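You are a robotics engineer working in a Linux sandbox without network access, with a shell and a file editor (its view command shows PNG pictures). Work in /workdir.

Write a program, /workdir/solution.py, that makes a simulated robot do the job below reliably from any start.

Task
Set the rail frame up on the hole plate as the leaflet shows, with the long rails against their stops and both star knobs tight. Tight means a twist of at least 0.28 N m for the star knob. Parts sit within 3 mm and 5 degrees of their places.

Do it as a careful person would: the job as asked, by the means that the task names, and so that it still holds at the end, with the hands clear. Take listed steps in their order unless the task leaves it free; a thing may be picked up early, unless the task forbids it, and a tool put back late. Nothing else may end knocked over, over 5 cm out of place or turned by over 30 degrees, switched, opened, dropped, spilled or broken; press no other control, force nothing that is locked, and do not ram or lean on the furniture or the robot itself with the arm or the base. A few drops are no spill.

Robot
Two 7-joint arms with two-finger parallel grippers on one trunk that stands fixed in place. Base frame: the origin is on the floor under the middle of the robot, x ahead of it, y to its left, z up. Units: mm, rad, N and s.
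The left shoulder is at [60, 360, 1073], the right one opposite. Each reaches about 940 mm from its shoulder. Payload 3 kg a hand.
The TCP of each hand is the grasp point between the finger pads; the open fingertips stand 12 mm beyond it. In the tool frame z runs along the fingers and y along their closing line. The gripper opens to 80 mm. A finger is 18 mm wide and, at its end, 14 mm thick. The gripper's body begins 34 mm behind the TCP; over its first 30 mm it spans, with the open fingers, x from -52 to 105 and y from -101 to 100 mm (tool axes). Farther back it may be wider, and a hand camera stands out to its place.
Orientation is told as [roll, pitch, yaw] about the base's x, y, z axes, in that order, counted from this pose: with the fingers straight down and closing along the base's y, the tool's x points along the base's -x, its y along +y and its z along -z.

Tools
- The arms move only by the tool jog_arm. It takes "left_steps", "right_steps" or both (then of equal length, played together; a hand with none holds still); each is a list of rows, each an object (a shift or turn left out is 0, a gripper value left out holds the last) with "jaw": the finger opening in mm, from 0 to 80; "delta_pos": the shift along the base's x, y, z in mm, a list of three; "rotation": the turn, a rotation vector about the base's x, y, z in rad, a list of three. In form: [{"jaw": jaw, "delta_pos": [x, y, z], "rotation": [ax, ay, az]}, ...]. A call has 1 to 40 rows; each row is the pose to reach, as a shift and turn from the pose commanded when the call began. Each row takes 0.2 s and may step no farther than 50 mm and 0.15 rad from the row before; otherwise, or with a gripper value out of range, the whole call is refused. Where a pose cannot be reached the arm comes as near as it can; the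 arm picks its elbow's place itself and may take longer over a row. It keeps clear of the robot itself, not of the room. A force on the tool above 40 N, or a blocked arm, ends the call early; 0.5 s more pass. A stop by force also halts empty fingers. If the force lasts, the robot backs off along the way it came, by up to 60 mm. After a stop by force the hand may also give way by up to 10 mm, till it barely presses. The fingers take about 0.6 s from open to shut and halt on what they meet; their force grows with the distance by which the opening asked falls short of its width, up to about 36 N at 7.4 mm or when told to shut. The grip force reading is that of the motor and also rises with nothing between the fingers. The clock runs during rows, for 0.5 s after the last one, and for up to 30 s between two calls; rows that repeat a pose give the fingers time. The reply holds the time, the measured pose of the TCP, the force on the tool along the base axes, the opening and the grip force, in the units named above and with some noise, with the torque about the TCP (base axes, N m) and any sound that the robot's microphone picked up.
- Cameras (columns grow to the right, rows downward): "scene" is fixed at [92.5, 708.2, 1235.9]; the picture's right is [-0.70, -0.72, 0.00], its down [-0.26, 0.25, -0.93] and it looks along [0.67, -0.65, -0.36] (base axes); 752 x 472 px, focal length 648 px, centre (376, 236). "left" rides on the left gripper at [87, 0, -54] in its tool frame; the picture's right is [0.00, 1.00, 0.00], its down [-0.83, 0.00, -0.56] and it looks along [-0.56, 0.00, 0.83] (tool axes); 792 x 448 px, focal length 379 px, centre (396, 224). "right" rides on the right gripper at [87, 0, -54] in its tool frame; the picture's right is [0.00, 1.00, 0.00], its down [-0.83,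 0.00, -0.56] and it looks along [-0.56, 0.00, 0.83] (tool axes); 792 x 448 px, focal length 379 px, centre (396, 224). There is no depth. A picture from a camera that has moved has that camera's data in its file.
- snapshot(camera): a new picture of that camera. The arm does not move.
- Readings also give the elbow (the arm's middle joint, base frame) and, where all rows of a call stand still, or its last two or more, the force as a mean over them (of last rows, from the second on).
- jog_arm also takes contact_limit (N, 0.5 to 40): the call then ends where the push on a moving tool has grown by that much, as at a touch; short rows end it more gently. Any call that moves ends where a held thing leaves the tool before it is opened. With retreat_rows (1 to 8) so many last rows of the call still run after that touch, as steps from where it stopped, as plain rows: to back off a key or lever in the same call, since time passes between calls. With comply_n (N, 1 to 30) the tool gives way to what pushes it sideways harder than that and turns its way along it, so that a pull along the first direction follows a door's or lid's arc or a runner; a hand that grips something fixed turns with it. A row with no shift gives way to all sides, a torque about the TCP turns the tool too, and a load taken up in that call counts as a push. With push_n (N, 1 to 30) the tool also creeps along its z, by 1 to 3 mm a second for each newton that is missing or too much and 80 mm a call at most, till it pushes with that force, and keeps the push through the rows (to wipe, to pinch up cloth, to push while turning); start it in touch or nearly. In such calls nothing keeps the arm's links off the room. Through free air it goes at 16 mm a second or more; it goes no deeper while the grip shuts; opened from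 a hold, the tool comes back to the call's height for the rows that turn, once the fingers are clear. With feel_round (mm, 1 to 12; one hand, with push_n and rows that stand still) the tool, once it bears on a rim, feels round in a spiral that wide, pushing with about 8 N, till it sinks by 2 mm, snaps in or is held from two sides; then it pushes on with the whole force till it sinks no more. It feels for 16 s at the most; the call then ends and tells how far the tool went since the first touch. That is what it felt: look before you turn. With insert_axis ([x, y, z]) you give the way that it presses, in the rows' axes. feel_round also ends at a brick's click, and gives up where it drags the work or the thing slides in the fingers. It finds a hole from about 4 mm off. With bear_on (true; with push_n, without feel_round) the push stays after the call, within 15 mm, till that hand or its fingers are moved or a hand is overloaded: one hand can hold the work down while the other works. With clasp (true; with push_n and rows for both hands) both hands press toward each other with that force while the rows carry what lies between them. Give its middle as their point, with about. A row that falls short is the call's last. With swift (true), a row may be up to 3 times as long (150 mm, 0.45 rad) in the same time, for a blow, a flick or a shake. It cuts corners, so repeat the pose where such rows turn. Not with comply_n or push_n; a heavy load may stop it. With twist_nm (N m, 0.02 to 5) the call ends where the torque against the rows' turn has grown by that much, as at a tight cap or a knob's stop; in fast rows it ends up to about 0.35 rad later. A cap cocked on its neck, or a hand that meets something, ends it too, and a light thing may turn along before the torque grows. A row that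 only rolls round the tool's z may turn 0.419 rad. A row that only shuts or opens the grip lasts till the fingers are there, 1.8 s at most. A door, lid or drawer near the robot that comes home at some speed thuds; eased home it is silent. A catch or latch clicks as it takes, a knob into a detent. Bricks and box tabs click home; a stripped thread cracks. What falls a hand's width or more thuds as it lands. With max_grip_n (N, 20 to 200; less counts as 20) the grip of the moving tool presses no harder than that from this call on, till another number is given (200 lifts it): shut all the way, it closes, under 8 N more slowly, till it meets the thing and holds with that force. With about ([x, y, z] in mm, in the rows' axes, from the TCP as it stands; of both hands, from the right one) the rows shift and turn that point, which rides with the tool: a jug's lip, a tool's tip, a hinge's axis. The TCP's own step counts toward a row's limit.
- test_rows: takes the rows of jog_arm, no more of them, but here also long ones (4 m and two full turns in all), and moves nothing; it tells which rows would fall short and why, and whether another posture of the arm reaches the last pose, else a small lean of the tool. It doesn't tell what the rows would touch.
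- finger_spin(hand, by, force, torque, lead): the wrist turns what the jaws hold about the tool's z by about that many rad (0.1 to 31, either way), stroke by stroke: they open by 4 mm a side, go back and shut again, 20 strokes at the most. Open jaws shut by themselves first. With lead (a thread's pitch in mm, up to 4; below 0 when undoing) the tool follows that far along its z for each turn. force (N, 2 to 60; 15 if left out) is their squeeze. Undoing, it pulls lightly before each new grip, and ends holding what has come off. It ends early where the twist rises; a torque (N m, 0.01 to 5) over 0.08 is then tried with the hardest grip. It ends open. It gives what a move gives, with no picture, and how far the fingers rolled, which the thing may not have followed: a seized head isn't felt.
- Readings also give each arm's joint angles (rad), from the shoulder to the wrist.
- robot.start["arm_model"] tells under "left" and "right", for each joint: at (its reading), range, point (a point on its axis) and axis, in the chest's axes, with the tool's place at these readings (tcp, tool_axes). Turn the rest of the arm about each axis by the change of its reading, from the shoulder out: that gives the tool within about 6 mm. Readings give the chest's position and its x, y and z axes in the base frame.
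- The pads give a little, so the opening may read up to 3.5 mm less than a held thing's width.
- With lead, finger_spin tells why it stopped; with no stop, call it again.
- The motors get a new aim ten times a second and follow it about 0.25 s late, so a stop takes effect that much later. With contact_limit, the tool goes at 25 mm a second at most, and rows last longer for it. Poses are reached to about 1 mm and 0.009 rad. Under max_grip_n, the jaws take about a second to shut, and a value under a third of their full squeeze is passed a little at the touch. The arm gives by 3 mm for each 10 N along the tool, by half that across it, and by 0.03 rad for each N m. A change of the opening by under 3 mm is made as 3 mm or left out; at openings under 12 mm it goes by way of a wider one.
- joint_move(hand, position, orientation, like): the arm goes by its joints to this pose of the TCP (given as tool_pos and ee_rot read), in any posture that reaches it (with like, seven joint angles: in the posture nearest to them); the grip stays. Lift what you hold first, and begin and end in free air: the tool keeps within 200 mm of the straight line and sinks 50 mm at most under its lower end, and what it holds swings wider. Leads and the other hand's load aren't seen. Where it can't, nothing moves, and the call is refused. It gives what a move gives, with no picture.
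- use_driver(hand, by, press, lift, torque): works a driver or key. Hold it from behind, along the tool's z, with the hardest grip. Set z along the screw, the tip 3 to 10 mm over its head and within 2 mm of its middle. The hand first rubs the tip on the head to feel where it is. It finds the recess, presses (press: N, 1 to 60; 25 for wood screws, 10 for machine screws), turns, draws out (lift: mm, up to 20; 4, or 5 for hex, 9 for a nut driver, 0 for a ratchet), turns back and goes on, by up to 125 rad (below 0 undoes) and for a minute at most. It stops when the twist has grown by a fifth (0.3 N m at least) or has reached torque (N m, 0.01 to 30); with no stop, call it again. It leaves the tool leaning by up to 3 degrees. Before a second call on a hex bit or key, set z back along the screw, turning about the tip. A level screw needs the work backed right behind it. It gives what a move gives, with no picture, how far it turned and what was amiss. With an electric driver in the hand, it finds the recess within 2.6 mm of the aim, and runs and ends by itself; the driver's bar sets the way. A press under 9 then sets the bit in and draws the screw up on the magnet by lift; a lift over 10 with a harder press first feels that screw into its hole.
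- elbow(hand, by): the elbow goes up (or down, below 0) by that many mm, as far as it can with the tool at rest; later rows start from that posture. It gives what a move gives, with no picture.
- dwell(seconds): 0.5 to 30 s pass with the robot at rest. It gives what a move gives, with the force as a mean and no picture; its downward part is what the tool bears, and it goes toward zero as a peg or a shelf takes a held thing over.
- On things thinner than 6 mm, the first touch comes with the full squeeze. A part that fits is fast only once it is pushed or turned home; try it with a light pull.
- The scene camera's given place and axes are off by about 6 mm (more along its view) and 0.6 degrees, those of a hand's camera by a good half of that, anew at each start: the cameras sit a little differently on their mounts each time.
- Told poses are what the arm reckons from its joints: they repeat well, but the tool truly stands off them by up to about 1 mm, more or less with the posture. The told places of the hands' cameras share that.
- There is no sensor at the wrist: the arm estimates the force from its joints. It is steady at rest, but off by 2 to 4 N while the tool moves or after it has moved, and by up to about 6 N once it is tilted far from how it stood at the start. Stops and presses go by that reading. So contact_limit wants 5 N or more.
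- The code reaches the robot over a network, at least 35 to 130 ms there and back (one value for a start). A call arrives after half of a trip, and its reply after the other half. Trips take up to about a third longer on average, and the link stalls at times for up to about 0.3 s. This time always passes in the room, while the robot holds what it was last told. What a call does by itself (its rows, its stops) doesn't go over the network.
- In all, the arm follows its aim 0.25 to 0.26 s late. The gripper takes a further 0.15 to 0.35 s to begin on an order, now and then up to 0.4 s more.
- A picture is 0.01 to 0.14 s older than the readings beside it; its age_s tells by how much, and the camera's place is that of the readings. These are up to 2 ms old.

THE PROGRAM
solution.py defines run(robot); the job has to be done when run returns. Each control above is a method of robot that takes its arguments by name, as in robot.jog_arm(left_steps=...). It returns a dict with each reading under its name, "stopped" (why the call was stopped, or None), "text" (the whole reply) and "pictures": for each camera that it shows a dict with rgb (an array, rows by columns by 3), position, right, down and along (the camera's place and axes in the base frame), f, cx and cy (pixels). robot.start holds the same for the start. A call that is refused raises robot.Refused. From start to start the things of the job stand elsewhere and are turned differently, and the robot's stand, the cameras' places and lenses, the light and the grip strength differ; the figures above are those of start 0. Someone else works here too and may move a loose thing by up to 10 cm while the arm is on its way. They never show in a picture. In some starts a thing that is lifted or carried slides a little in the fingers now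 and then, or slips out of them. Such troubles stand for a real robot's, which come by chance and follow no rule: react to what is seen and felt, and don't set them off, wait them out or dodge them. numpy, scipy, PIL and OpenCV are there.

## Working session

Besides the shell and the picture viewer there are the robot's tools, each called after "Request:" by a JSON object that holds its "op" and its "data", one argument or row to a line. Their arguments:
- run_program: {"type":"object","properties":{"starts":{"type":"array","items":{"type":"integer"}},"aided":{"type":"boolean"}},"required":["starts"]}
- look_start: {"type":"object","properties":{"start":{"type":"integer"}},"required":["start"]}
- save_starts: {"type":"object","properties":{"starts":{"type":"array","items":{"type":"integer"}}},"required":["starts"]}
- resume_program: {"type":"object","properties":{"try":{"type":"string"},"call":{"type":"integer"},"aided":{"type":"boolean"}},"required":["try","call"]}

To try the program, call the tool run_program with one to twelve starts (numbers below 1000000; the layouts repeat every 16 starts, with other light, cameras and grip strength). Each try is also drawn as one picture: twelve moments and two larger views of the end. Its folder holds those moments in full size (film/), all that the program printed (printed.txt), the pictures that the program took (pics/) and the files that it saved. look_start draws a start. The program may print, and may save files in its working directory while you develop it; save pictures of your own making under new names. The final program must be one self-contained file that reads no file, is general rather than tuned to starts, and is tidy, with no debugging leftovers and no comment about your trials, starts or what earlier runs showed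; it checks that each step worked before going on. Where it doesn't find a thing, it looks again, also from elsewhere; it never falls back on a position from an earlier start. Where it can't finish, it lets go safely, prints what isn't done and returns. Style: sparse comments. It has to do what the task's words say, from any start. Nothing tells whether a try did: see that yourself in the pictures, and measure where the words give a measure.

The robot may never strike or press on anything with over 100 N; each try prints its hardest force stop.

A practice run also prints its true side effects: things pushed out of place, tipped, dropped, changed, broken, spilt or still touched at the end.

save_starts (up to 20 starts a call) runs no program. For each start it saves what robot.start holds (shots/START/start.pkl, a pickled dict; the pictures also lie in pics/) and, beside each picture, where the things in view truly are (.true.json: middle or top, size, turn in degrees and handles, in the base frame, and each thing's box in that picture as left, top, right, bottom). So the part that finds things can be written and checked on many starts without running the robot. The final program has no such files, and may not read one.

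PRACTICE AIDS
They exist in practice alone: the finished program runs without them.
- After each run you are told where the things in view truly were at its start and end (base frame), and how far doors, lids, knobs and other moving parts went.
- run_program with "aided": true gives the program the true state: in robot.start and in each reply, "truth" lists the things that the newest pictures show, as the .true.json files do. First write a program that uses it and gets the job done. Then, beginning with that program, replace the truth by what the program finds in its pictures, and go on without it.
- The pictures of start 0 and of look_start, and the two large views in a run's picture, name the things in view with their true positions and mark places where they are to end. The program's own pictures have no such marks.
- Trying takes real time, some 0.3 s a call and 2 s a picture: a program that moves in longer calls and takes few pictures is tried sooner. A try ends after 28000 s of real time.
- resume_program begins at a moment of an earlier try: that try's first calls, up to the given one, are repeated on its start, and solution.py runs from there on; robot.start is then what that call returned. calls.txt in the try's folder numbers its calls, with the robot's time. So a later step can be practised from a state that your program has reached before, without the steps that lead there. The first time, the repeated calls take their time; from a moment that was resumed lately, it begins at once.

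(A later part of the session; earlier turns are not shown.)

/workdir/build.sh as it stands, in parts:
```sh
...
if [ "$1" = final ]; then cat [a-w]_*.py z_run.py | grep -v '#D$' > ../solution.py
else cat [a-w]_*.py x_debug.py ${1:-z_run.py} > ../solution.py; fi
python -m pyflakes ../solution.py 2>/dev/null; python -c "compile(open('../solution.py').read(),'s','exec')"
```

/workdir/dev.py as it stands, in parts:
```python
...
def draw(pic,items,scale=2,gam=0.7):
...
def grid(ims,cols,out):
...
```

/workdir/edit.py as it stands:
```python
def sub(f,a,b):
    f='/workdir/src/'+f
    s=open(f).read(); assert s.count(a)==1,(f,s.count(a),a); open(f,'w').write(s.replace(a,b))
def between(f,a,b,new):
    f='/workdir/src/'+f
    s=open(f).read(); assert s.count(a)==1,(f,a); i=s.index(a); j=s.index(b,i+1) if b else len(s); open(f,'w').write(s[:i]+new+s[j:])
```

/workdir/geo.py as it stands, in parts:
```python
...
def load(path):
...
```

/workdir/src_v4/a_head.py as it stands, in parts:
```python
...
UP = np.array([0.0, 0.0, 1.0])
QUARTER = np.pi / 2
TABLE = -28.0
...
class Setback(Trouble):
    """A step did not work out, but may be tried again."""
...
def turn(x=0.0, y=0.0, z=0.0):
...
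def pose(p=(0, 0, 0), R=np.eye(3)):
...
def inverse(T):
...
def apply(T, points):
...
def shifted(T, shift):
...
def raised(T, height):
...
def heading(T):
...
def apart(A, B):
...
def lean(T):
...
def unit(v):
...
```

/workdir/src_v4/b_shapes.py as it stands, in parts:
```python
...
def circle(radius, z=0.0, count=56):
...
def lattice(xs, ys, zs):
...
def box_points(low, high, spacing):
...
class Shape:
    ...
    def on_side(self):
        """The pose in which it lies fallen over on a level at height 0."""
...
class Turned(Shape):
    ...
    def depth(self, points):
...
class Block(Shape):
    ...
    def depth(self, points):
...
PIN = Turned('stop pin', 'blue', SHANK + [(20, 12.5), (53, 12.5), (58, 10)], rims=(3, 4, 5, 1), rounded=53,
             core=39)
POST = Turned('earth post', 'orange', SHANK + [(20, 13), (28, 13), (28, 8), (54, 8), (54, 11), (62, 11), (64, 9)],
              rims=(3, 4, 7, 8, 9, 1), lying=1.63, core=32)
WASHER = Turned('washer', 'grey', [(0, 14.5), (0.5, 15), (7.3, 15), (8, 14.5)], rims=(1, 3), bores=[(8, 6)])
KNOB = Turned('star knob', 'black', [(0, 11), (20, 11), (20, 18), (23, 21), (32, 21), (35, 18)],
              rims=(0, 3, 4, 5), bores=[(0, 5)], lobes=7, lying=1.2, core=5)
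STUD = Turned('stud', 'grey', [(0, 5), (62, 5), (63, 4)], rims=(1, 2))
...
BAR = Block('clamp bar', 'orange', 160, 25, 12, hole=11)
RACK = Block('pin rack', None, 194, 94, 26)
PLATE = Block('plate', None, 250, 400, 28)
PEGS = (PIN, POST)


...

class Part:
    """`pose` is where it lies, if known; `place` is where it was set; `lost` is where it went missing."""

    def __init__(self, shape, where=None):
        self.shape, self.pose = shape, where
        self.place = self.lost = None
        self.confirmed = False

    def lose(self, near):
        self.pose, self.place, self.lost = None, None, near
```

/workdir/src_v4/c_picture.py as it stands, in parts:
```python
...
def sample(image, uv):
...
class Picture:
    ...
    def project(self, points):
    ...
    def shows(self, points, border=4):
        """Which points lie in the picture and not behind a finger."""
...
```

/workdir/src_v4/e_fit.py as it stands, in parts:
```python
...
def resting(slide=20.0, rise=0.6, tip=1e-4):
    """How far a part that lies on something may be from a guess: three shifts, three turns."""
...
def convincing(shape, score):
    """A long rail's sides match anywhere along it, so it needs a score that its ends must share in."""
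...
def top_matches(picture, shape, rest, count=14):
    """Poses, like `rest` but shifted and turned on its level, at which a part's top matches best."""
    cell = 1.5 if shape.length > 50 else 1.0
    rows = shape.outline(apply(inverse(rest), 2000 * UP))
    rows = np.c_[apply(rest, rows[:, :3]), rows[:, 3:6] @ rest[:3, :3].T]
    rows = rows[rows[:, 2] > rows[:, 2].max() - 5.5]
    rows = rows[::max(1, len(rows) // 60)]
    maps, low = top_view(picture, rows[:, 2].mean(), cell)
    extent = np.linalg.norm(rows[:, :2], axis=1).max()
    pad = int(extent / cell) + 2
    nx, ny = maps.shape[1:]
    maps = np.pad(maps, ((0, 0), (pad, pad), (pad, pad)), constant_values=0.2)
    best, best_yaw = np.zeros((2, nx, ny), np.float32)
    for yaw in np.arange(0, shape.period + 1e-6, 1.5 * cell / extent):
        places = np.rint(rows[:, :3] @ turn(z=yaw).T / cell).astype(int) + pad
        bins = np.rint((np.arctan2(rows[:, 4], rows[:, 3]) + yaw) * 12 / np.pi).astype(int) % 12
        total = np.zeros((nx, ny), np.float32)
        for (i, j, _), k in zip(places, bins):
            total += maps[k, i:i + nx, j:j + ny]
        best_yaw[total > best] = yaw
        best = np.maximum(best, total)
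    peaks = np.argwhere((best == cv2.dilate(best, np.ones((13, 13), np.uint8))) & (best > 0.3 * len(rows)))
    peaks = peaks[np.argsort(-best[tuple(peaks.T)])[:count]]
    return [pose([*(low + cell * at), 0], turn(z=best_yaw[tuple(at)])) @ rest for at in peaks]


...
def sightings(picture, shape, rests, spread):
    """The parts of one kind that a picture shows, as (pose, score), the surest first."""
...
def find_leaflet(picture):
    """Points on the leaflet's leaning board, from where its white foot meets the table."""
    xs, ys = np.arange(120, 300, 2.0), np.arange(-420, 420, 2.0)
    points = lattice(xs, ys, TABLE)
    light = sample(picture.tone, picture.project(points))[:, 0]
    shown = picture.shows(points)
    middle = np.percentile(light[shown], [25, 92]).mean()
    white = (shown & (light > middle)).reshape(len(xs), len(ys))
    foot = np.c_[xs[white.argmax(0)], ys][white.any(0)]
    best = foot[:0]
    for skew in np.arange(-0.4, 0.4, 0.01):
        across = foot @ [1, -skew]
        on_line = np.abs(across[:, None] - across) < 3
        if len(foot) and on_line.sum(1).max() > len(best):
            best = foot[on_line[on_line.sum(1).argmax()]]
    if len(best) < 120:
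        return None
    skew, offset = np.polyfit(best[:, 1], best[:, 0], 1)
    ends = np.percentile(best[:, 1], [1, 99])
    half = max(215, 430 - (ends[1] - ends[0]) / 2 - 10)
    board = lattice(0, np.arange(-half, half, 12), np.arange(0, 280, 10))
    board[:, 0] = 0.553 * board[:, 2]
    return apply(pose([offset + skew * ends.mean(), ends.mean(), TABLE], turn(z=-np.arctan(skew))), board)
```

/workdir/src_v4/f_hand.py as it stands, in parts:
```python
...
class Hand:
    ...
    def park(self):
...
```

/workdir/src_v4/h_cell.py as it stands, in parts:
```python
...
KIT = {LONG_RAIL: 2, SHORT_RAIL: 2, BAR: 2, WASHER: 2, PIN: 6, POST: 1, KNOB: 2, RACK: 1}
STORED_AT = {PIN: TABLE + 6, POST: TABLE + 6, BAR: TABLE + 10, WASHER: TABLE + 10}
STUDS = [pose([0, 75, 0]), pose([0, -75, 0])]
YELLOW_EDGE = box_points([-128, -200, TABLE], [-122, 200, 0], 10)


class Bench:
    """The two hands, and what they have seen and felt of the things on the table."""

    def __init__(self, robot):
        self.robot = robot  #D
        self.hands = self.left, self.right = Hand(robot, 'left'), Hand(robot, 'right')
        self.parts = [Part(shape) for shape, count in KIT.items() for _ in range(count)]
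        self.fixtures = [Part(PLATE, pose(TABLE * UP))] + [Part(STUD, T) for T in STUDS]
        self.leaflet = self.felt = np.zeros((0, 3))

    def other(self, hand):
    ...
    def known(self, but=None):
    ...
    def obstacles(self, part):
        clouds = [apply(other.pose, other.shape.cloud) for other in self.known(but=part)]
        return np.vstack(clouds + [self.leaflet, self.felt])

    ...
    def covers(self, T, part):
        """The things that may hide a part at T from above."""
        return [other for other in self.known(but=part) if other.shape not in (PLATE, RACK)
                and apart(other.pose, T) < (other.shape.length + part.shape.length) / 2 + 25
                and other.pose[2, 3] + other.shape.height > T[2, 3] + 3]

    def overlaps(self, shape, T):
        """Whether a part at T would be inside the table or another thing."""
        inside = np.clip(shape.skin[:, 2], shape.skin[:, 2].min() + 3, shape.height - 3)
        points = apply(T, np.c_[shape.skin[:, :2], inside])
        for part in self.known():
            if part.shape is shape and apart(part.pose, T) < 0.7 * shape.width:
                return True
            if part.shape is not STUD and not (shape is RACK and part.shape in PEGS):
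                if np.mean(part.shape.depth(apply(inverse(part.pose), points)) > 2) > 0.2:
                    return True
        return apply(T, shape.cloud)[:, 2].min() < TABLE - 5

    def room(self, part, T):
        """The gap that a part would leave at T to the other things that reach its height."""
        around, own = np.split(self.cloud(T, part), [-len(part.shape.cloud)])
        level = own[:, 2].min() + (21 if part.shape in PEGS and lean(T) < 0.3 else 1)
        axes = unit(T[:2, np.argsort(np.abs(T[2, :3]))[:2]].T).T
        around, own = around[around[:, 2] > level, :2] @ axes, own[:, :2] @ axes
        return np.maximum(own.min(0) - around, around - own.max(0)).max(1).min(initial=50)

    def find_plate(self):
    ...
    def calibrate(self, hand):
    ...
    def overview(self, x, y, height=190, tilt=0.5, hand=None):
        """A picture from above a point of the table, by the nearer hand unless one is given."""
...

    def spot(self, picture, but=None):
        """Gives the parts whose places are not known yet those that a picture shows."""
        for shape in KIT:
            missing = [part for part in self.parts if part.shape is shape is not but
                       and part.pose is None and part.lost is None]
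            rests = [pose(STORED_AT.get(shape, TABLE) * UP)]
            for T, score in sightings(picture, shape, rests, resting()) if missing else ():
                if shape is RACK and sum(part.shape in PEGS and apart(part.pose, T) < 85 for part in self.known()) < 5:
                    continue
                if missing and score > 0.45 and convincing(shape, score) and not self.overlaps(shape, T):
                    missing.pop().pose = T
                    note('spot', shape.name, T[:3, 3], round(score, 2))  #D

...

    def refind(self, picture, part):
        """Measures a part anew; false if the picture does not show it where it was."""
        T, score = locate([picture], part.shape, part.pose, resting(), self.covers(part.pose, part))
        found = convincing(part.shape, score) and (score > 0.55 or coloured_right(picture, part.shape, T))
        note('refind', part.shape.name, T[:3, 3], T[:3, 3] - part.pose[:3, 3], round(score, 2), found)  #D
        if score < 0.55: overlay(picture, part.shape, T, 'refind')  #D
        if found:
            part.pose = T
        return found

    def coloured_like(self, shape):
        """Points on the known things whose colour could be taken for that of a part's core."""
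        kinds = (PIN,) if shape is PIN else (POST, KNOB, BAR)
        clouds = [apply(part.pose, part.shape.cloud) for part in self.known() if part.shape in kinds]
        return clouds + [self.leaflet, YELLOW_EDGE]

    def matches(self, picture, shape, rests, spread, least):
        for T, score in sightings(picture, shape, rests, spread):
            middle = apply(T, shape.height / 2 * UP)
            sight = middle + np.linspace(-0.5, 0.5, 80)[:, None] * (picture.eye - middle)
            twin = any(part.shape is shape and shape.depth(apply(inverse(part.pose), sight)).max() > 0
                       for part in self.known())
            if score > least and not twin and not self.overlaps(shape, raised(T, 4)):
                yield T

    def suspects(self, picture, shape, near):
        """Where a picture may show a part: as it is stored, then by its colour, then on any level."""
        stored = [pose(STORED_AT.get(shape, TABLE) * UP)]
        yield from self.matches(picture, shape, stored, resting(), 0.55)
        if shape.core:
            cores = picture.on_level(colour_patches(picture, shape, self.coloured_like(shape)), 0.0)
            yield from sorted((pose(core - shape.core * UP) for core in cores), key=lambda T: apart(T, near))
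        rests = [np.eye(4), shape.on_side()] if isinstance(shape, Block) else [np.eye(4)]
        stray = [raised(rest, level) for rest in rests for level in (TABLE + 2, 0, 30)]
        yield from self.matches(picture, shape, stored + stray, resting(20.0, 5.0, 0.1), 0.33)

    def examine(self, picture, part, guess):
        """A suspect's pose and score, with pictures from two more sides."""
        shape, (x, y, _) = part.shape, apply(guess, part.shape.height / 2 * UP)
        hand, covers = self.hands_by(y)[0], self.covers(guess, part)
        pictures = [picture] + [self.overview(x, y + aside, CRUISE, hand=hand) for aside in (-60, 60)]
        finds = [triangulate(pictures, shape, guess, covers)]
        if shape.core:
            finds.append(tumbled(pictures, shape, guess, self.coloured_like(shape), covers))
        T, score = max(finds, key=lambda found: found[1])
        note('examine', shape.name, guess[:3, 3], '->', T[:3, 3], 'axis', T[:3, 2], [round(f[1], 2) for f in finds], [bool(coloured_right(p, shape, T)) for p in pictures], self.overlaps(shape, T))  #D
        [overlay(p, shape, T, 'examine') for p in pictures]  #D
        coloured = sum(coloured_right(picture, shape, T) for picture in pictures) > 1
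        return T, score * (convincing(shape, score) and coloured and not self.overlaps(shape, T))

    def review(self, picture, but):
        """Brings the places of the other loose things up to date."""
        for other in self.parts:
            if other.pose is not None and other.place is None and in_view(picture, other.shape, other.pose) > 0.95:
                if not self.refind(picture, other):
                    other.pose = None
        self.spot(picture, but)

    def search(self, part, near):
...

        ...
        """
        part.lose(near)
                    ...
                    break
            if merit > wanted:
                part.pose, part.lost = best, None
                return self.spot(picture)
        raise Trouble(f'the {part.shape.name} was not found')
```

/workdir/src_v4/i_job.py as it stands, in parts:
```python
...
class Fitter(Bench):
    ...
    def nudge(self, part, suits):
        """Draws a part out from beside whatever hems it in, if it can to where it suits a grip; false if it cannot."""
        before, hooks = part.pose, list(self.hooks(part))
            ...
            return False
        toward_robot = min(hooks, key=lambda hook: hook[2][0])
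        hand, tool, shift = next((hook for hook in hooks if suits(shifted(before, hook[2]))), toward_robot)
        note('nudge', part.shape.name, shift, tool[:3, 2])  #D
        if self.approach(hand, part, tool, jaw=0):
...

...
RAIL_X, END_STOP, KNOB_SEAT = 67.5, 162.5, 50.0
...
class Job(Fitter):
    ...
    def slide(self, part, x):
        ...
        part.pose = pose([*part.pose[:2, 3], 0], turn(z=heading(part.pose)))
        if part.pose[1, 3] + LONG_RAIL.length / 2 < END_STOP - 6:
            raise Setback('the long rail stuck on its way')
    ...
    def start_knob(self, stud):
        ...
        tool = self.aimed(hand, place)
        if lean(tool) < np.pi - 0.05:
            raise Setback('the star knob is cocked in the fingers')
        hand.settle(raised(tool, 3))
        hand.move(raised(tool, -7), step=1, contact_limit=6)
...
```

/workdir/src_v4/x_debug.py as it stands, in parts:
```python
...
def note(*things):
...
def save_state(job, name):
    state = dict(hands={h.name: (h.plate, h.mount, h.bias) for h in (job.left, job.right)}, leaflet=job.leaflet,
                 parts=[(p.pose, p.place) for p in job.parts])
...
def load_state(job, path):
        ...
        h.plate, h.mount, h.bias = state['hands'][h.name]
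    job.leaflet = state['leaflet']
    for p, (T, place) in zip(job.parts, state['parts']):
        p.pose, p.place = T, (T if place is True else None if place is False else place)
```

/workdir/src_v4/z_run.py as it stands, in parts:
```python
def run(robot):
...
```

```bash
cd /workdir && sed -i "s#f='/workdir/src/'+f#f='/workdir/src/'+f.split('/')[-1]#" edit.py && python - <<'E'
from edit import *
sub('b_shapes.py', "rims=(1, 3), bores=[(8, 6)])", "rims=(1, 3), bores=[(0, 6), (8, 6)])")
sub('b_shapes.py', "PLATE = Block('plate', None, 250, 400, 28)\n", "PLATE = Block('plate', None, 250, 400, 28)\nLEAFLET = Block('leaflet', None, 450, 320, 60)\n")
between('b_shapes.py', "class Part:", "    def lose(self, near)", '''class Part:
    """`pose` is where it lies, if known; `place` is where it was set; `lost` is where it went missing."""

    def __init__(self, shape, where=None):
        self.shape, self.pose = shape, where
        self.place = self.lost = None
        self.confirmed = False
        self.finds = []

    def share_inside(self, other):
        skin = self.shape.skin
        points = np.c_[skin[:, :2], np.minimum(np.maximum(skin[:, 2], skin[:, 2].min() + 3), self.shape.height - 3)]
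        return np.mean(other.shape.depth(apply(inverse(other.pose) @ self.pose, points)) > 2)

    def clashes(self, other):
        if other.shape is self.shape and apart(other.pose, self.pose) < 0.7 * self.shape.width:
            return True
        return other.shape is not STUD and max(self.share_inside(other), other.share_inside(self)) > 0.2

''')
sub('e_fit.py', "    for yaw in np.arange(0, shape.period + 1e-6, 1.5 * cell / extent):", "    for yaw in np.arange(0, (np.pi if lean(rest) > 1 else shape.period) + 1e-6, 1.5 * cell / extent):")
sub('e_fit.py', '''"""Points on the leaflet's leaning board, from where its white foot meets the table."""''', '''"""The pose of the leaflet's leaning board, from where its white foot meets the table."""''')
between('e_fit.py', "    if len(best) < 120:", None, '''    if len(best) < 150:
        return None
    skew, offset = np.polyfit(best[:, 1], best[:, 0], 1)
    y = np.percentile(best[:, 1], [1, 99]).mean()
    board = pose([offset + skew * y, y, TABLE], turn(z=-np.arctan(skew) - QUARTER) @ turn(x=1.066))
    return board @ pose([0, LEAFLET.width / 2, -LEAFLET.height])


''')
f='h_cell.py'
sub(f, '''        self.fixtures = [Part(PLATE, pose(TABLE * UP))] + [Part(STUD, T) for T in STUDS]
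        self.leaflet = self.felt = np.zeros((0, 3))
''', '''        self.leaflet = Part(LEAFLET)
        self.fixtures = [self.leaflet, Part(PLATE, pose(TABLE * UP))] + [Part(STUD, T) for T in STUDS]
        self.felt = np.zeros((0, 3))
''')
sub(f, "np.vstack(clouds + [self.leaflet, self.felt])", "np.vstack(clouds + [self.felt])")
sub(f, "if other.shape not in (PLATE, RACK)\n", "if other.shape not in (PLATE, RACK, LEAFLET)\n")
between(f, "    def overlaps(self, shape, T):", "    def room(self, part, T):", '''    def overlaps(self, shape, T, score=0.0):
        """Whether a part at T would be inside the table or a thing; a clear sight overrules other loose kinds."""
        firm = (other for other in self.known() if score < 0.78 or other.shape is shape
                or other.place is not None or other in self.fixtures)
        return any(map(Part(shape, T).clashes, firm)) or apply(T, shape.cloud)[:, 2].min() < TABLE - 5

    def supported(self, shape, T):
        """Whether a part at T would rest on the table, its low tray or a known thing."""
        points = apply(T, shape.cloud)
        return points[:, 2].min() < TABLE + 16 or any(
            other.shape.depth(apply(inverse(other.pose), points)).max() > -5 for other in self.known())

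''')
between(f, "    def spot(self, picture, but=None):", "    def refind(self, picture, part):", '''    def spot(self, pictures, but=None):
        """Gives the parts whose places are not known yet those that the pictures show, the surest first."""
        def missing(shape):
            return [part for part in self.parts if part.shape is shape and part.pose is None and part.lost is None]

        finds = [(shape, *find) for shape in KIT if shape is not but and missing(shape) for picture in pictures
                 for find in sightings(picture, shape, [stored(shape)], resting())]
        for shape, T, score in sorted(finds, key=lambda find: (find[0] is RACK) - find[2]):
            if shape is RACK and sum(part.shape in PEGS and apart(part.pose, T) < 85 for part in self.known()) < 5:
                continue
            if missing(shape) and score > 0.45 and convincing(shape, score) and not self.overlaps(shape, T):
                missing(shape)[0].pose = T
                note('spot', shape.name, T[:3, 3], round(score, 2))  #D

    def survey(self):
        self.find_plate()
        pictures = []
        for hand in (self.right, self.left):
            self.other(hand).park()
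            self.calibrate(hand)
            for y in (-30, 60, -120):
                if self.leaflet.pose is None:
                    self.leaflet.pose = find_leaflet(self.overview(40, y, tilt=0.8, hand=hand))
                    note('leaflet', self.leaflet.pose is not None and self.leaflet.pose[:3, 3])  #D
            pictures += [self.overview(x, y * hand.side) for x, y in ((60, 350), (-80, 350), (-170, 190))]
        self.spot(pictures)
        for x, y in ((-150, 470), (0, 470), (0, 230), (-170, 0), (0, -230), (0, -470), (-150, -470)):
            if any(part.pose is None for part in self.parts):
                self.spot([self.overview(x, y)])

''')
sub(f, '''YELLOW_EDGE = box_points([-128, -200, TABLE], [-122, 200, 0], 10)
''', '''YELLOW_EDGE = box_points([-128, -200, TABLE], [-122, 200, 0], 10)


def stored(shape):
    return pose(STORED_AT.get(shape, TABLE) * UP)
''')
sub(f, '''        kinds = (PIN,) if shape is PIN else (POST, KNOB, BAR)
        clouds = [apply(part.pose, part.shape.cloud) for part in self.known() if part.shape in kinds]
        return clouds + [self.leaflet, YELLOW_EDGE]
''', '''        kinds = (LEAFLET, PIN) if shape is PIN else (LEAFLET, POST, KNOB, BAR)
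        return [apply(part.pose, part.shape.cloud) for part in self.known() if part.shape in kinds] + [YELLOW_EDGE]
''')
sub(f, "not self.overlaps(shape, raised(T, 4)):", "not self.overlaps(shape, raised(T, 4), score):")
sub(f, '''        stored = [pose(STORED_AT.get(shape, TABLE) * UP)]
        yield from self.matches(picture, shape, stored, resting(), 0.55)
''', '''        yield from self.matches(picture, shape, [stored(shape)], resting(), 0.55)
''')
sub(f, "rests = [np.eye(4), shape.on_side()] if isinstance(shape, Block) else [np.eye(4)]", "rests = [np.eye(4)] if shape.core else [np.eye(4), shape.on_side()]")
sub(f, "self.matches(picture, shape, stored + stray, resting(20.0, 5.0, 0.1), 0.33)", "self.matches(picture, shape, [stored(shape), *stray], resting(20.0, 5.0, 0.1), 0.33)")
sub(f, "self.overlaps(shape, T))  #D", "self.overlaps(shape, T, score), self.supported(shape, T))  #D")
sub(f, '''        return T, score * (convincing(shape, score) and coloured and not self.overlaps(shape, T))
''', '''        possible = self.supported(shape, T) and not self.overlaps(shape, T, score)
        doubt = 0.08 * sum(apart(T, before) < 10 for before in part.finds)
        return T, (score - doubt) * (convincing(shape, score) and coloured and possible)
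''')
sub(f, '''"""A suspect's pose and score, with pictures from two more sides."""''', '''"""A suspect's pose and merit, with pictures from two more sides; less where it was sought in vain before."""''')
sub(f, "        self.spot(picture, but)\n", "        self.spot([picture], but)\n")
sub(f, '''                part.pose, part.lost = best, None
                return self.spot(picture)
''', '''                for other in filter(Part(part.shape, best).clashes, self.known()):
                    other.pose = None
                part.pose, part.lost = best, None
                part.finds.append(best)
                return self.spot([picture])
''')
f='i_job.py'
sub(f, '''        toward_robot = min(hooks, key=lambda hook: hook[2][0])
        hand, tool, shift = next((hook for hook in hooks if suits(shifted(before, hook[2]))), toward_robot)
''', '''        if part.shape is WASHER and lean(before) > 1.2:
            hand, tool, shift = max(hooks, key=lambda hook: abs(unit(hook[2]) @ before[:3, 2]).round(1))
        else:
            toward_robot = min(hooks, key=lambda hook: hook[2][0])
            hand, tool, shift = next((hook for hook in hooks if suits(shifted(before, hook[2]))), toward_robot)
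''')
sub(f, '''"""Draws a part out from beside whatever hems it in, if it can to where it suits a grip; false if it cannot."""''', '''"""Draws a part out to where it suits a grip, or tips a washer off its edge; false if there is no way to."""''')
sub(f, "< END_STOP - 6:", "< END_STOP - 10:")
sub(f, '''        if lean(tool) < np.pi - 0.05:
            raise Setback('the star knob is cocked in the fingers')
''', '''        if lean(tool) < np.pi - 0.05 or hand.grip[2, 3] > KNOB.height + 1:
            raise Setback('the star knob has slid in the fingers')
''')
f='x_debug.py'
sub(f, "leaflet=job.leaflet,", "leaflet=job.leaflet.pose,")
sub(f, "    job.leaflet = state['leaflet']\n", '''    L = state['leaflet']
    if L is not None and L.shape != (4, 4):
        a, b = L[0], L[-28]
        L = pose((a + b) / 2 + [0, 6, 0], turn(z=np.arctan2(*(a - b)[1::-1])) @ turn(x=1.066)) @ pose([0, 160, -60])
    job.leaflet.pose = L
''')
E
./build.sh; cat t_plan3.py t_mc.py; grep -n "CAL" runs/020_start321/log.txt; sed -n 1,60p runs/020_start321/calls.txt | cut -c1-110
```

```text
from dev import *
from t_det2 import truth
class Rb: start={}
SH={'stop pin':PIN,'earth post':POST,'star knob':KNOB,'long frame rail':LONG_RAIL,'short frame rail':SHORT_RAIL,'clamp bar':BAR,'thrust washer':WASHER}
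def mk(st):
    job=Job(Rb)
    for h in (job.left,job.right): h.plate=pose([780,-20,768])
    out={}
    for t in truth(st):
        if t['name'] in SH: out[tuple(t['centre'])]=Part(SH[t['name']],pose([t['centre'][0]-780,t['centre'][1]+20,t['foot_top_z'][0]-768],turn(z=np.radians(t['yaw']))))
    job.parts=list(out.values())
    pegs=[p for p in job.parts if p.shape is PIN]
    c=np.mean([p.pose[:3,3] for p in pegs],0); R=pegs[0].pose[:3,:3]@turn(z=np.pi/2)
    job.parts.append(Part(RACK,pose([*(c+25*R[:,0]*np.sign(R[0,0]))[:2],TABLE],R)))
    return job
if __name__=='__main__':
  for st in range(16):
    job=mk(st);out=[];t0=time.time()
    todo=[(PIN,pose([*xy,-20]),0) for xy in PIN_HOLES]+[(POST,pose([0,-175,-20]),0)]+[(SHORT_RAIL,s,0) for s in STUDS]+[(LONG_RAIL,rail_at(75.9,8,0.067),1),(LONG_RAIL,rail_at(-68.1,147.5),0)]+[(BAR,raised(s,30),0) for s in STUDS]+[(WASHER,raised(s,42),0) for s in STUDS]+[(KNOB,raised(s,63),0) for s in STUDS]
    for shape,place,axis in todo:
        if not [p for p in job.parts if p.shape is shape and p.place is None]: out.append('no '+shape.name); continue
        part=job.loose(shape,axis)
        grips=[g for g in GRIPS[shape] if g.square and (shape is not KNOB or g.tool[2,2]<-0.999)]
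        if not job.plan(part,part.pose,place,grips):
            sp=[s for s in job.free_spots(part) if job.plan(part,part.pose,s,GRIPS[shape]) and job.plan(part,s,place,grips)]
            if sp:
                g=job.plan(part,part.pose,sp[0],GRIPS[shape])[1]
                out.append('%s relay%s %s'%(shape.name.split()[0],'' if g.square else '(rolled)',sp[0][:2,3].astype(int)))
            else: out.append('%s NUDGE'%shape.name)
        part.pose=part.place=rail_at(67.5,162.5) if axis else place
    print(st,round(time.time()-t0),out,flush=True)
from t_plan3 import *
import copy
LEAF={}
for f in sorted(glob.glob('runs/01[39]_*/state_00.pkl')): LEAF[int(f[14:17])%16]=pickle.load(open(f,'rb'))['leaflet']
TODO=[(PIN,pose([*xy,-20]),0) for xy in PIN_HOLES]+[(POST,pose([0,-175,-20]),0)]+[(SHORT_RAIL,s,0) for s in STUDS]+[(LONG_RAIL,rail_at(75.9,8,0.067),1),(LONG_RAIL,rail_at(-68.1,147.5),0)]+[(BAR,raised(s,30),0) for s in STUDS]+[(WASHER,raised(s,42),0) for s in STUDS]+[(KNOB,raised(s,63),0) for s in STUDS]
def staged(st,k):
    job=mk(st);job.leaflet=LEAF[st]
    for i,(shape,place,axis) in enumerate(TODO):
        c=[p for p in job.parts if p.shape is shape and p.place is None]
        if not c:
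            if i==k: return None
            continue
        part=min(c,key=lambda p:p.pose[axis,3])
        if i==k: return job,part,place
        part.pose=part.place=rail_at(67.5,162.5) if axis else raised(place,-13) if shape is KNOB else place
def ground(job,part):
    g=np.full((700,700),TABLE,np.float32)
    for o in job.known(but=part):
        c=apply(o.pose,o.shape.cloud)
        m=np.zeros((700,700),np.uint8);cv2.fillConvexPoly(m,cv2.convexHull((c[:,1::-1]/2+350).astype(np.int32)),1)
        g=np.where(m>0,np.maximum(g,c[:,2].max()),g)
    return g
def drop(job,part,place,rng,g,fallen):
    shape=part.shape
    for _ in range(3000):
        s=rng.random()**3
        xy=part.pose[:2,3]*(1-s)+s*place[:2,3]+rng.normal(size=2)*32
        rest=(shape.on_side() if rng.random()<0.5 or shape is not KNOB else pose(R=turn(y=np.pi))) if fallen else np.eye(4)
        pitch=rng.uniform(-.9,.9) if rng.random()<0.8 else 0
        T=pose([*xy,0],turn(z=rng.uniform(0,6.28) if isinstance(shape,Turned) else heading(part.pose)+rng.normal()*0.25)@turn(y=pitch))@pose(R=rest[:3,:3])@pose(-shape.height/2*UP)
        c=apply(T,shape.cloud);gap=c[:,2]-g[tuple(np.clip(c[:,:2]/2+350,0,699).astype(int).T)]
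        T=raised(T,-gap.min());touch=c[gap<gap.min()+(1.2 if pitch else 2.0)]
        if c[:,0].min()<-240 or c[:,2].mean()-gap.min()>(30 if shape is not WASHER else 50): continue
        if np.min(np.linalg.norm(job.leaflet[::28,None,:2]-c[:,:2],axis=2))<7 or (c[:,0].max()>job.leaflet[::28,0].mean() and abs(xy[1])<230): continue
        hull=cv2.convexHull(touch[:,:2].astype(np.float32))
        if cv2.pointPolygonTest(hull,(float(xy[0]),float(xy[1])),True)>(-3 if isinstance(shape,Turned) else 1) and (pitch==0 or abs(pitch)>0.2): return T
class Done(Exception): pass
def attempt(job,part,place):
    log=[]
    def lift(part,plan):
        hand,grip,take,put=plan
        log.append(grip); hand.part,hand.grip,hand.width=part,inverse(take)@part.pose,grip.width; return True
    def set_down(hand,spot,put): hand.part.pose=spot; hand.part=None; log.append('relay')
    def hand_over(giver,part):
        m=meeting(giver,job.other(giver),job.cloud(pose([-70,0,TABLE]),part))
        raise Done('over%d'%m[0][2,3] if m else 'NOMEET')
    def grab(T,jaw=None): raise Done('nudge')
    job.lift,job.set_down,job.hand_over=lift,set_down,hand_over
    for h in (job.left,job.right): h.park=lambda:0; h.travel=grab
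    try: job.fetch(part,place,upright=part.shape is KNOB); r='direct'
    except Done as e: r=str(e)
    except Setback as e: r='NONE'
    return ('relay+' if 'relay' in log else '')+r
if __name__=='__main__':
    from collections import Counter
    kind,n,fallen=sys.argv[1],int(sys.argv[2]),int(sys.argv[3]);rng=np.random.default_rng(1);C=Counter();t0=time.time();bad=[]
    ks=[i for i,t in enumerate(TODO) if t[0].name.startswith(kind)]
    while sum(C.values())<n:
        st=int(rng.choice(list(LEAF)));k=int(rng.choice(ks));S=staged(st,k)
        if not S: continue
        job,part,place=S;T=drop(job,part,place,rng,ground(job,part),fallen)
        if T is None: continue
        part.pose=T;r=attempt(job,part,place);C[re.sub(r'\d','',r)]+=1
        if 'NO' in r or 'nudge' in r: print(st,k,r,apply(T,part.shape.height/2*UP).round(),T[:3,2].round(2),flush=True);bad.append((st,k,T))
    print(kind,fallen,dict(C),round(time.time()-t0));pickle.dump(bad,open('tmp/bad_%s%d.pkl'%(kind,fallen),'wb'))
10:CAL right [1.73584, 0.16534, -6.02253, -0.00263, -0.00371, -0.00332] [780.28, -22.12, 767.83] -0.00347 0.13
32:CAL left [-1.98545, -1.88367, -3.06587, -0.00282, 0.00234, 0.00516] [780.38, -20.68, 766.53] -0.00252 0.11
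1 2.2 s jog_arm
2 3.7 s jog_arm
3 3.8 s snapshot
4 5.8 s jog_arm
5 5.8 s snapshot
6 8.2 s jog_arm
7 8.3 s snapshot
8 10.9 s jog_arm
9 11.0 s snapshot
10 14.0 s jog_arm
11 14.1 s snapshot
12 16.9 s jog_arm
13 16.9 s snapshot
14 18.1 s jog_arm
15 18.2 s snapshot
16 20.0 s jog_arm
17 22.1 s jog_arm
18 22.2 s snapshot
19 25.0 s jog_arm
20 25.1 s snapshot
21 30.6 s jog_arm
22 30.6 s snapshot
23 35.8 s jog_arm
24 35.9 s snapshot
25 46.2 s jog_arm
26 48.6 s jog_arm
27 51.8 s jog_arm
28 51.9 s snapshot
29 54.3 s jog_arm
30 54.3 s snapshot
31 56.9 s jog_arm
32 57.0 s snapshot
33 60.0 s jog_arm
34 60.1 s snapshot
35 62.9 s jog_arm
36 62.9 s snapshot
37 64.2 s jog_arm
38 64.2 s snapshot
39 66.0 s jog_arm
40 68.4 s jog_arm
41 68.5 s snapshot
42 71.9 s jog_arm
43 71.9 s snapshot
44 75.3 s jog_arm
45 75.3 s snapshot
46 78.0 s jog_arm
47 78.1 s snapshot
48 80.2 s jog_arm
49 80.2 s snapshot
50 82.7 s jog_arm
51 82.8 s snapshot
52 91.7 s jog_arm
53 94.0 s jog_arm
54 102.6 s jog_arm
55 105.0 s jog_arm
56 105.0 s snapshot
57 107.7 s jog_arm
58 107.8 s snapshot
59 110.4 s jog_arm
60 110.5 s snapshot
```

```bash
cd /workdir && cat runs/020_start321/pics/022_right.json | head -c 600; echo; cat > t_survey.py <<'E'
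from dev import *
from multiprocessing import Pool
class Rb: start={}
def cal(run):
    out={}
    for l in open(run+'/log.txt'):
        m=re.match(r'CAL (\w+) (\[.*?\]) (\[.*?\]) (\S+) (\S+)',l)
        if m: out[m[1]]=(np.array(eval(m[2])),pose(eval(m[3]),turn(z=float(m[4]))))
    return out
def pic(f,C,jaw=80):
    d=json.load(open(f[:-4]+'.json'));d['rgb']=np.array(Image.open(f).convert('RGB'))
    return Picture(d,jaw,*C[f.split('_')[-1][:-4]])
def one(run):
    C=cal(run);fs=[f for f in sorted(glob.glob(run+'/pics/*.png'),key=lambda f:int(f.split('/')[-1].split('_')[0])) if '/000_' not in f]
    k=[i for i,f in enumerate(fs) if 'left' in f][0]
    job=Job(Rb);t0=time.time()
    job.leaflet.pose=find_leaflet(pic(fs[k-4],C))
    job.spot([pic(f,C) for f in fs[k-3:k]+fs[k+6:k+9]])
    old=pickle.load(open(run+'/state_00.pkl','rb'))['parts'];out=[]
    for p in job.parts:
        if p.pose is None: out.append('missing '+p.shape.name); continue
        d=min([np.linalg.norm(T[:3,3]-p.pose[:3,3]) for q,(T,_) in zip(job.parts,old) if q.shape is p.shape and T is not None]+[999])
        if d>2.5: out.append('%s %s d=%.0f'%(p.shape.name,p.pose[:3,3].round(),d))
    L=job.leaflet.pose
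    return run[5:],None if L is None else apply(L,[0,-160,60]).round(),round(time.time()-t0),out
if __name__=='__main__':
    cv2.setNumThreads(1)
    for r in Pool(6).imap(one,sorted(glob.glob('runs/020_*')+glob.glob('runs/019_*'))): print(*r,flush=True)
E
nproc; OMP_NUM_THREADS=1 timeout 560 python t_survey.py
```

```text
{"position": [811.4, -51.8, 1056.9], "right": [-0.002, -1.0, 0.0016], "down": [-0.9791, 0.0017, -0.2035], "along": [0.2035, -0.002, -0.9791], "f": 379.2, "cx": 396.0, "cy": 224.0, "age_s": 0.033}
2
019_start208 [ 153. -105.  -28.] 71 []
019_start209 [172. -37. -28.] 67 []
019_start210 [169. -23. -28.] 66 []
019_start212 [185. -66. -28.] 66 []
019_start213 [188. -32. -28.] 67 []
019_start214 [233. -25. -28.] 67 []
019_start215 [182. 112. -28.] 75 []
019_start217 [170.  14. -28.] 72 ['long rail [-186. -165.  -28.] d=4']
019_start218 [201.  74. -28.] 70 []
019_start219 [189.  57. -28.] 72 []
019_start221 [213. -60. -28.] 71 []
019_start223 None 73 []
020_start320 [ 153. -105.  -28.] 79 []
020_start321 [171. -38. -28.] 74 ['long rail [-159.  173.  -28.] d=362', 'short rail [  73. -229.  -28.] d=184']
020_start322 None 73 []
020_start323 None 78 []
020_start324 [185. -68. -28.] 74 []
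020_start325 [188. -32. -28.] 79 []
020_start326 [233. -23. -28.] 73 []
020_start327 [183. 117. -28.] 73 []
020_start328 [202.  33. -28.] 74 []
020_start329 [169.  14. -28.] 71 []
020_start330 [200.  75. -28.] 71 []
020_start331 [189.  58. -28.] 67 []
```

```bash
cd /workdir && cat > t_leaf2.py <<'E'
from t_survey import *
ims=[]
for run in sorted(glob.glob('runs/020_*')+glob.glob('runs/019_*')):
    C=cal(run);fs=[f for f in sorted(glob.glob(run+'/pics/*.png'),key=lambda f:int(f.split('/')[-1].split('_')[0])) if '/000_' not in f]
    k=[i for i,f in enumerate(fs) if 'left' in f][0]
    picture=pic(fs[k-4],C)
    xs, ys = np.arange(120, 300, 2.0), np.arange(-420, 420, 2.0)
    points = lattice(xs, ys, TABLE)
    light = sample(picture.tone, picture.project(points))[:, 0]
    shown = picture.shows(points)
    middle = np.percentile(light[shown], [25, 92]).mean()
    white = (shown & (light > middle)).reshape(len(xs), len(ys))
    foot = np.c_[xs[white.argmax(0)], ys][white.any(0)]
    best = foot[:0]
    for skew in np.arange(-0.4, 0.4, 0.01):
        across = foot @ [1, -skew]
        on_line = np.abs(across[:, None] - across) < 3
        if len(foot) and on_line.sum(1).max() > len(best):
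            best = foot[on_line[on_line.sum(1).argmax()]]
    print(run[5:],len(best),np.ptp(best[:,1]),end=' | ')
    if len(best)<165:
        im=draw(picture,[],1)
        for u in picture.project(np.c_[best,np.full(len(best),TABLE)]): cv2.circle(im,(int(u[0]),int(u[1])),1,(255,0,255),-1)
        ims.append(im)
grid(ims[:4],2,'tmp/s.png')
E
python t_leaf2.py
```

```text
019_start208 157 438.0 | 019_start209 202 402.0 | 019_start210 157 422.0 | 019_start212 213 428.0 | 019_start213 217 432.0 | 019_start214 216 430.0 | 019_start215 199 396.0 | 019_start217 217 432.0 | 019_start218 209 416.0 | 019_start219 216 430.0 | 019_start221 195 388.0 | 019_start223 124 452.0 | 020_start320 165 438.0 | 020_start321 201 400.0 | 020_start322 133 422.0 | 020_start323 132 446.0 | 020_start324 211 428.0 | 020_start325 217 432.0 | 020_start326 216 430.0 | 020_start327 204 406.0 | 020_start328 214 426.0 | 020_start329 217 432.0 | 020_start330 210 418.0 | 020_start331 217 432.0 | 
```

View /workdir/tmp/s.png

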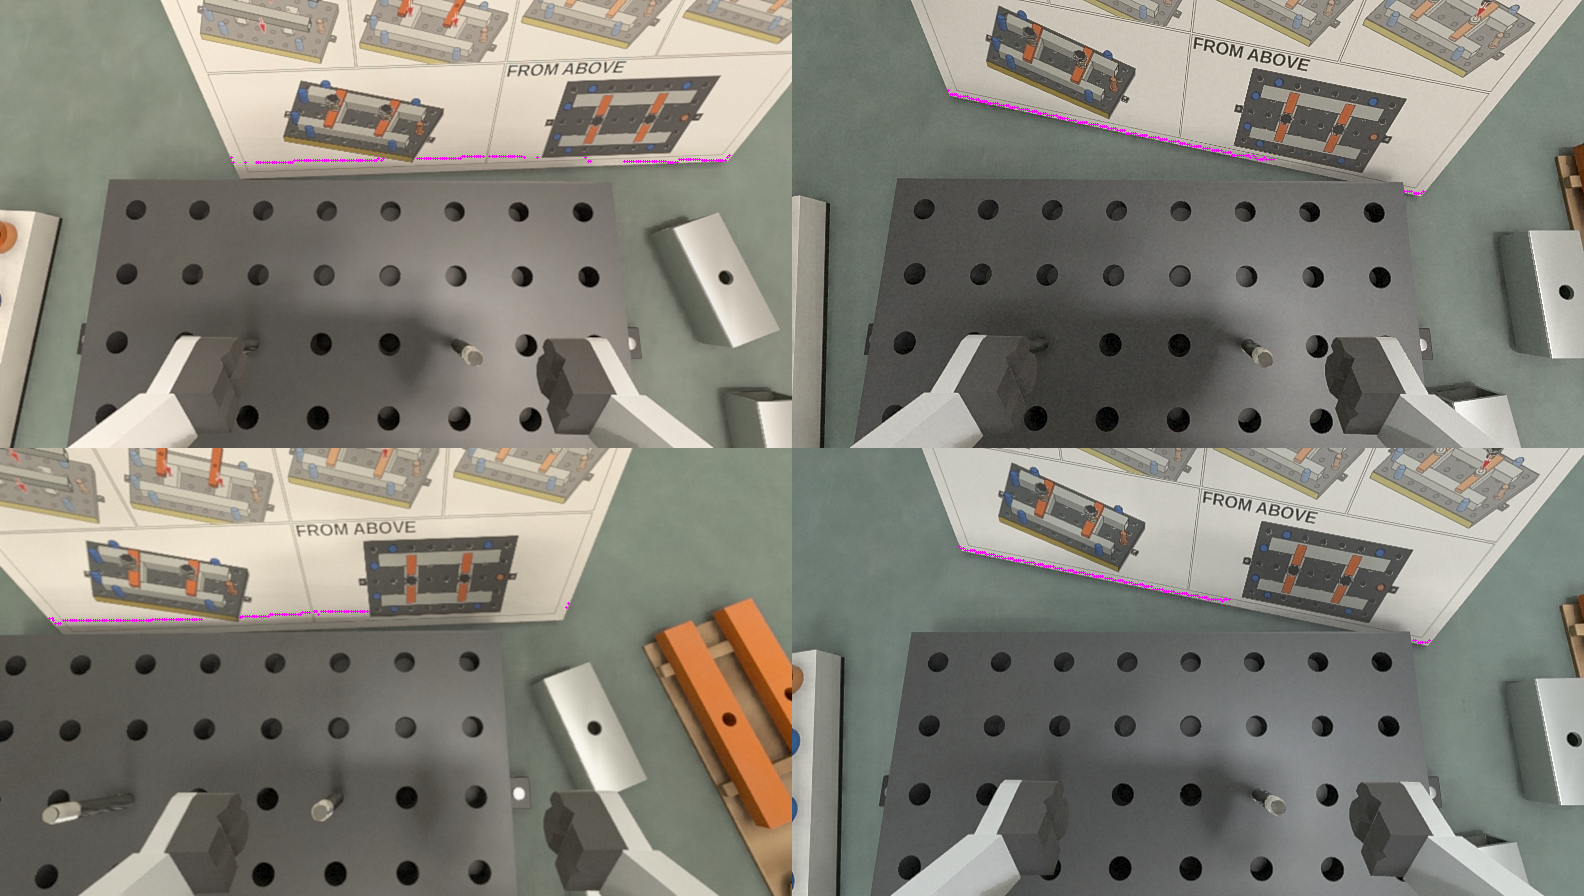

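```bash
cd /workdir && python - <<'E'
from edit import *
between('e_fit.py', "    light = sample(picture.tone, picture.project(points))[:, 0]\n    shown", "    skew, offset = np.polyfit", '''    light, shown = sample(picture.tone, picture.project(points))[:, 0], picture.shows(points)
    best = np.zeros((0, 2))
    for threshold in np.linspace(*np.percentile(light[shown], [25, 92]), 9)[2:5]:
        white = (shown & (light > threshold)).reshape(len(xs), len(ys))
        foot = np.c_[xs[white.argmax(0)], ys][white.any(0) & ~white[0]]
        for skew in np.arange(-0.4, 0.4, 0.01):
            across = foot @ [1, -skew]
            on_line = np.abs(across[:, None] - across) < 3
            if len(foot) and on_line.sum(1).max() > len(best):
                best = foot[on_line[on_line.sum(1).argmax()]]
    if len(best) < 120 or not 360 < np.ptp(best[:, 1]) < 480:
        return None
    print(len(best), np.ptp(best[:, 1]), end=' ')
''')
E
cat > t_leaf2.py <<'E'
from t_survey import *
ims=[]
for run in sorted(glob.glob('runs/020_*')+glob.glob('runs/019_*')+glob.glob('runs/013_*'),key=lambda r:int(r[-3:].strip('tra'))%16):
    try: C=cal(run)
    except: continue
    fs=[f for f in sorted(glob.glob(run+'/pics/*.png'),key=lambda f:int(f.split('/')[-1].split('_')[0])) if '/000_' not in f]
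    k=[i for i,f in enumerate(fs) if 'left' in f][0]
    picture=pic(fs[k-4],C);L=find_leaflet(picture)
    print(run[5:],int(run[-3:].strip('tra'))%16,None if L is None else (apply(L,[0,-160,60]).round(),round(heading(L)+QUARTER,3)))
    if run[-3:] in ('208','210','223','323') and L is not None:
        im=draw(picture,[],1)
        for u in picture.project(apply(L,np.linspace([-225,-160,60],[225,-160,60],60))): cv2.circle(im,(int(u[0]),int(u[1])),1,(255,0,255),-1)
        ims.append(im)
grid(ims[:4],2,'tmp/s.png')
E
python t_leaf2.py
```

```text
212 434.0 020_start320 0 (array([ 150., -105.,  -28.]), np.float64(0.015))
217 436.0 019_start208 0 (array([ 150., -104.,  -28.]), np.float64(0.016))
020_start321 1 None
019_start209 1 None
013_start193 1 None
160 422.0 020_start322 2 (array([168., -25., -28.]), np.float64(-0.21))
174 426.0 019_start210 2 (array([169., -23., -28.]), np.float64(-0.214))
020_start323 3 None
211 428.0 020_start324 4 (array([184., -68., -28.]), np.float64(-0.151))
213 428.0 019_start212 4 (array([185., -66., -28.]), np.float64(-0.153))
211 428.0 013_start196 4 (array([185., -66., -28.]), np.float64(-0.153))
020_start325 5 None
019_start213 5 None
013_start197 5 None
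217 432.0 020_start326 6 (array([233., -24., -28.]), np.float64(0.043))
217 432.0 019_start214 6 (array([233., -24., -28.]), np.float64(0.043))
216 430.0 013_start198 6 (array([233., -27., -28.]), np.float64(0.045))
020_start327 7 None
019_start215 7 None
013_start199 7 None
214 426.0 020_start328 8 (array([201.,  33., -28.]), np.float64(0.156))
215 428.0 013_start200 8 (array([201.,  34., -28.]), np.float64(0.156))
020_start329 9 None
019_start217 9 None
020_start330 10 None
019_start218 10 None
013_start202 10 None
020_start331 11 None
019_start219 11 None
013_start203 11 None
213 424.0 013_start204 12 (array([167.,  80., -28.]), np.float64(0.198))
019_start221 13 None
013_start205 13 None
211 420.0 013_start206 14 (array([241., -44., -28.]), np.float64(0.014))
150 448.0 019_start223 15 (array([145., -42., -28.]), np.float64(0.003))
163 442.0 013_start207 15 (array([144., -47., -28.]), np.float64(-0.002))
```

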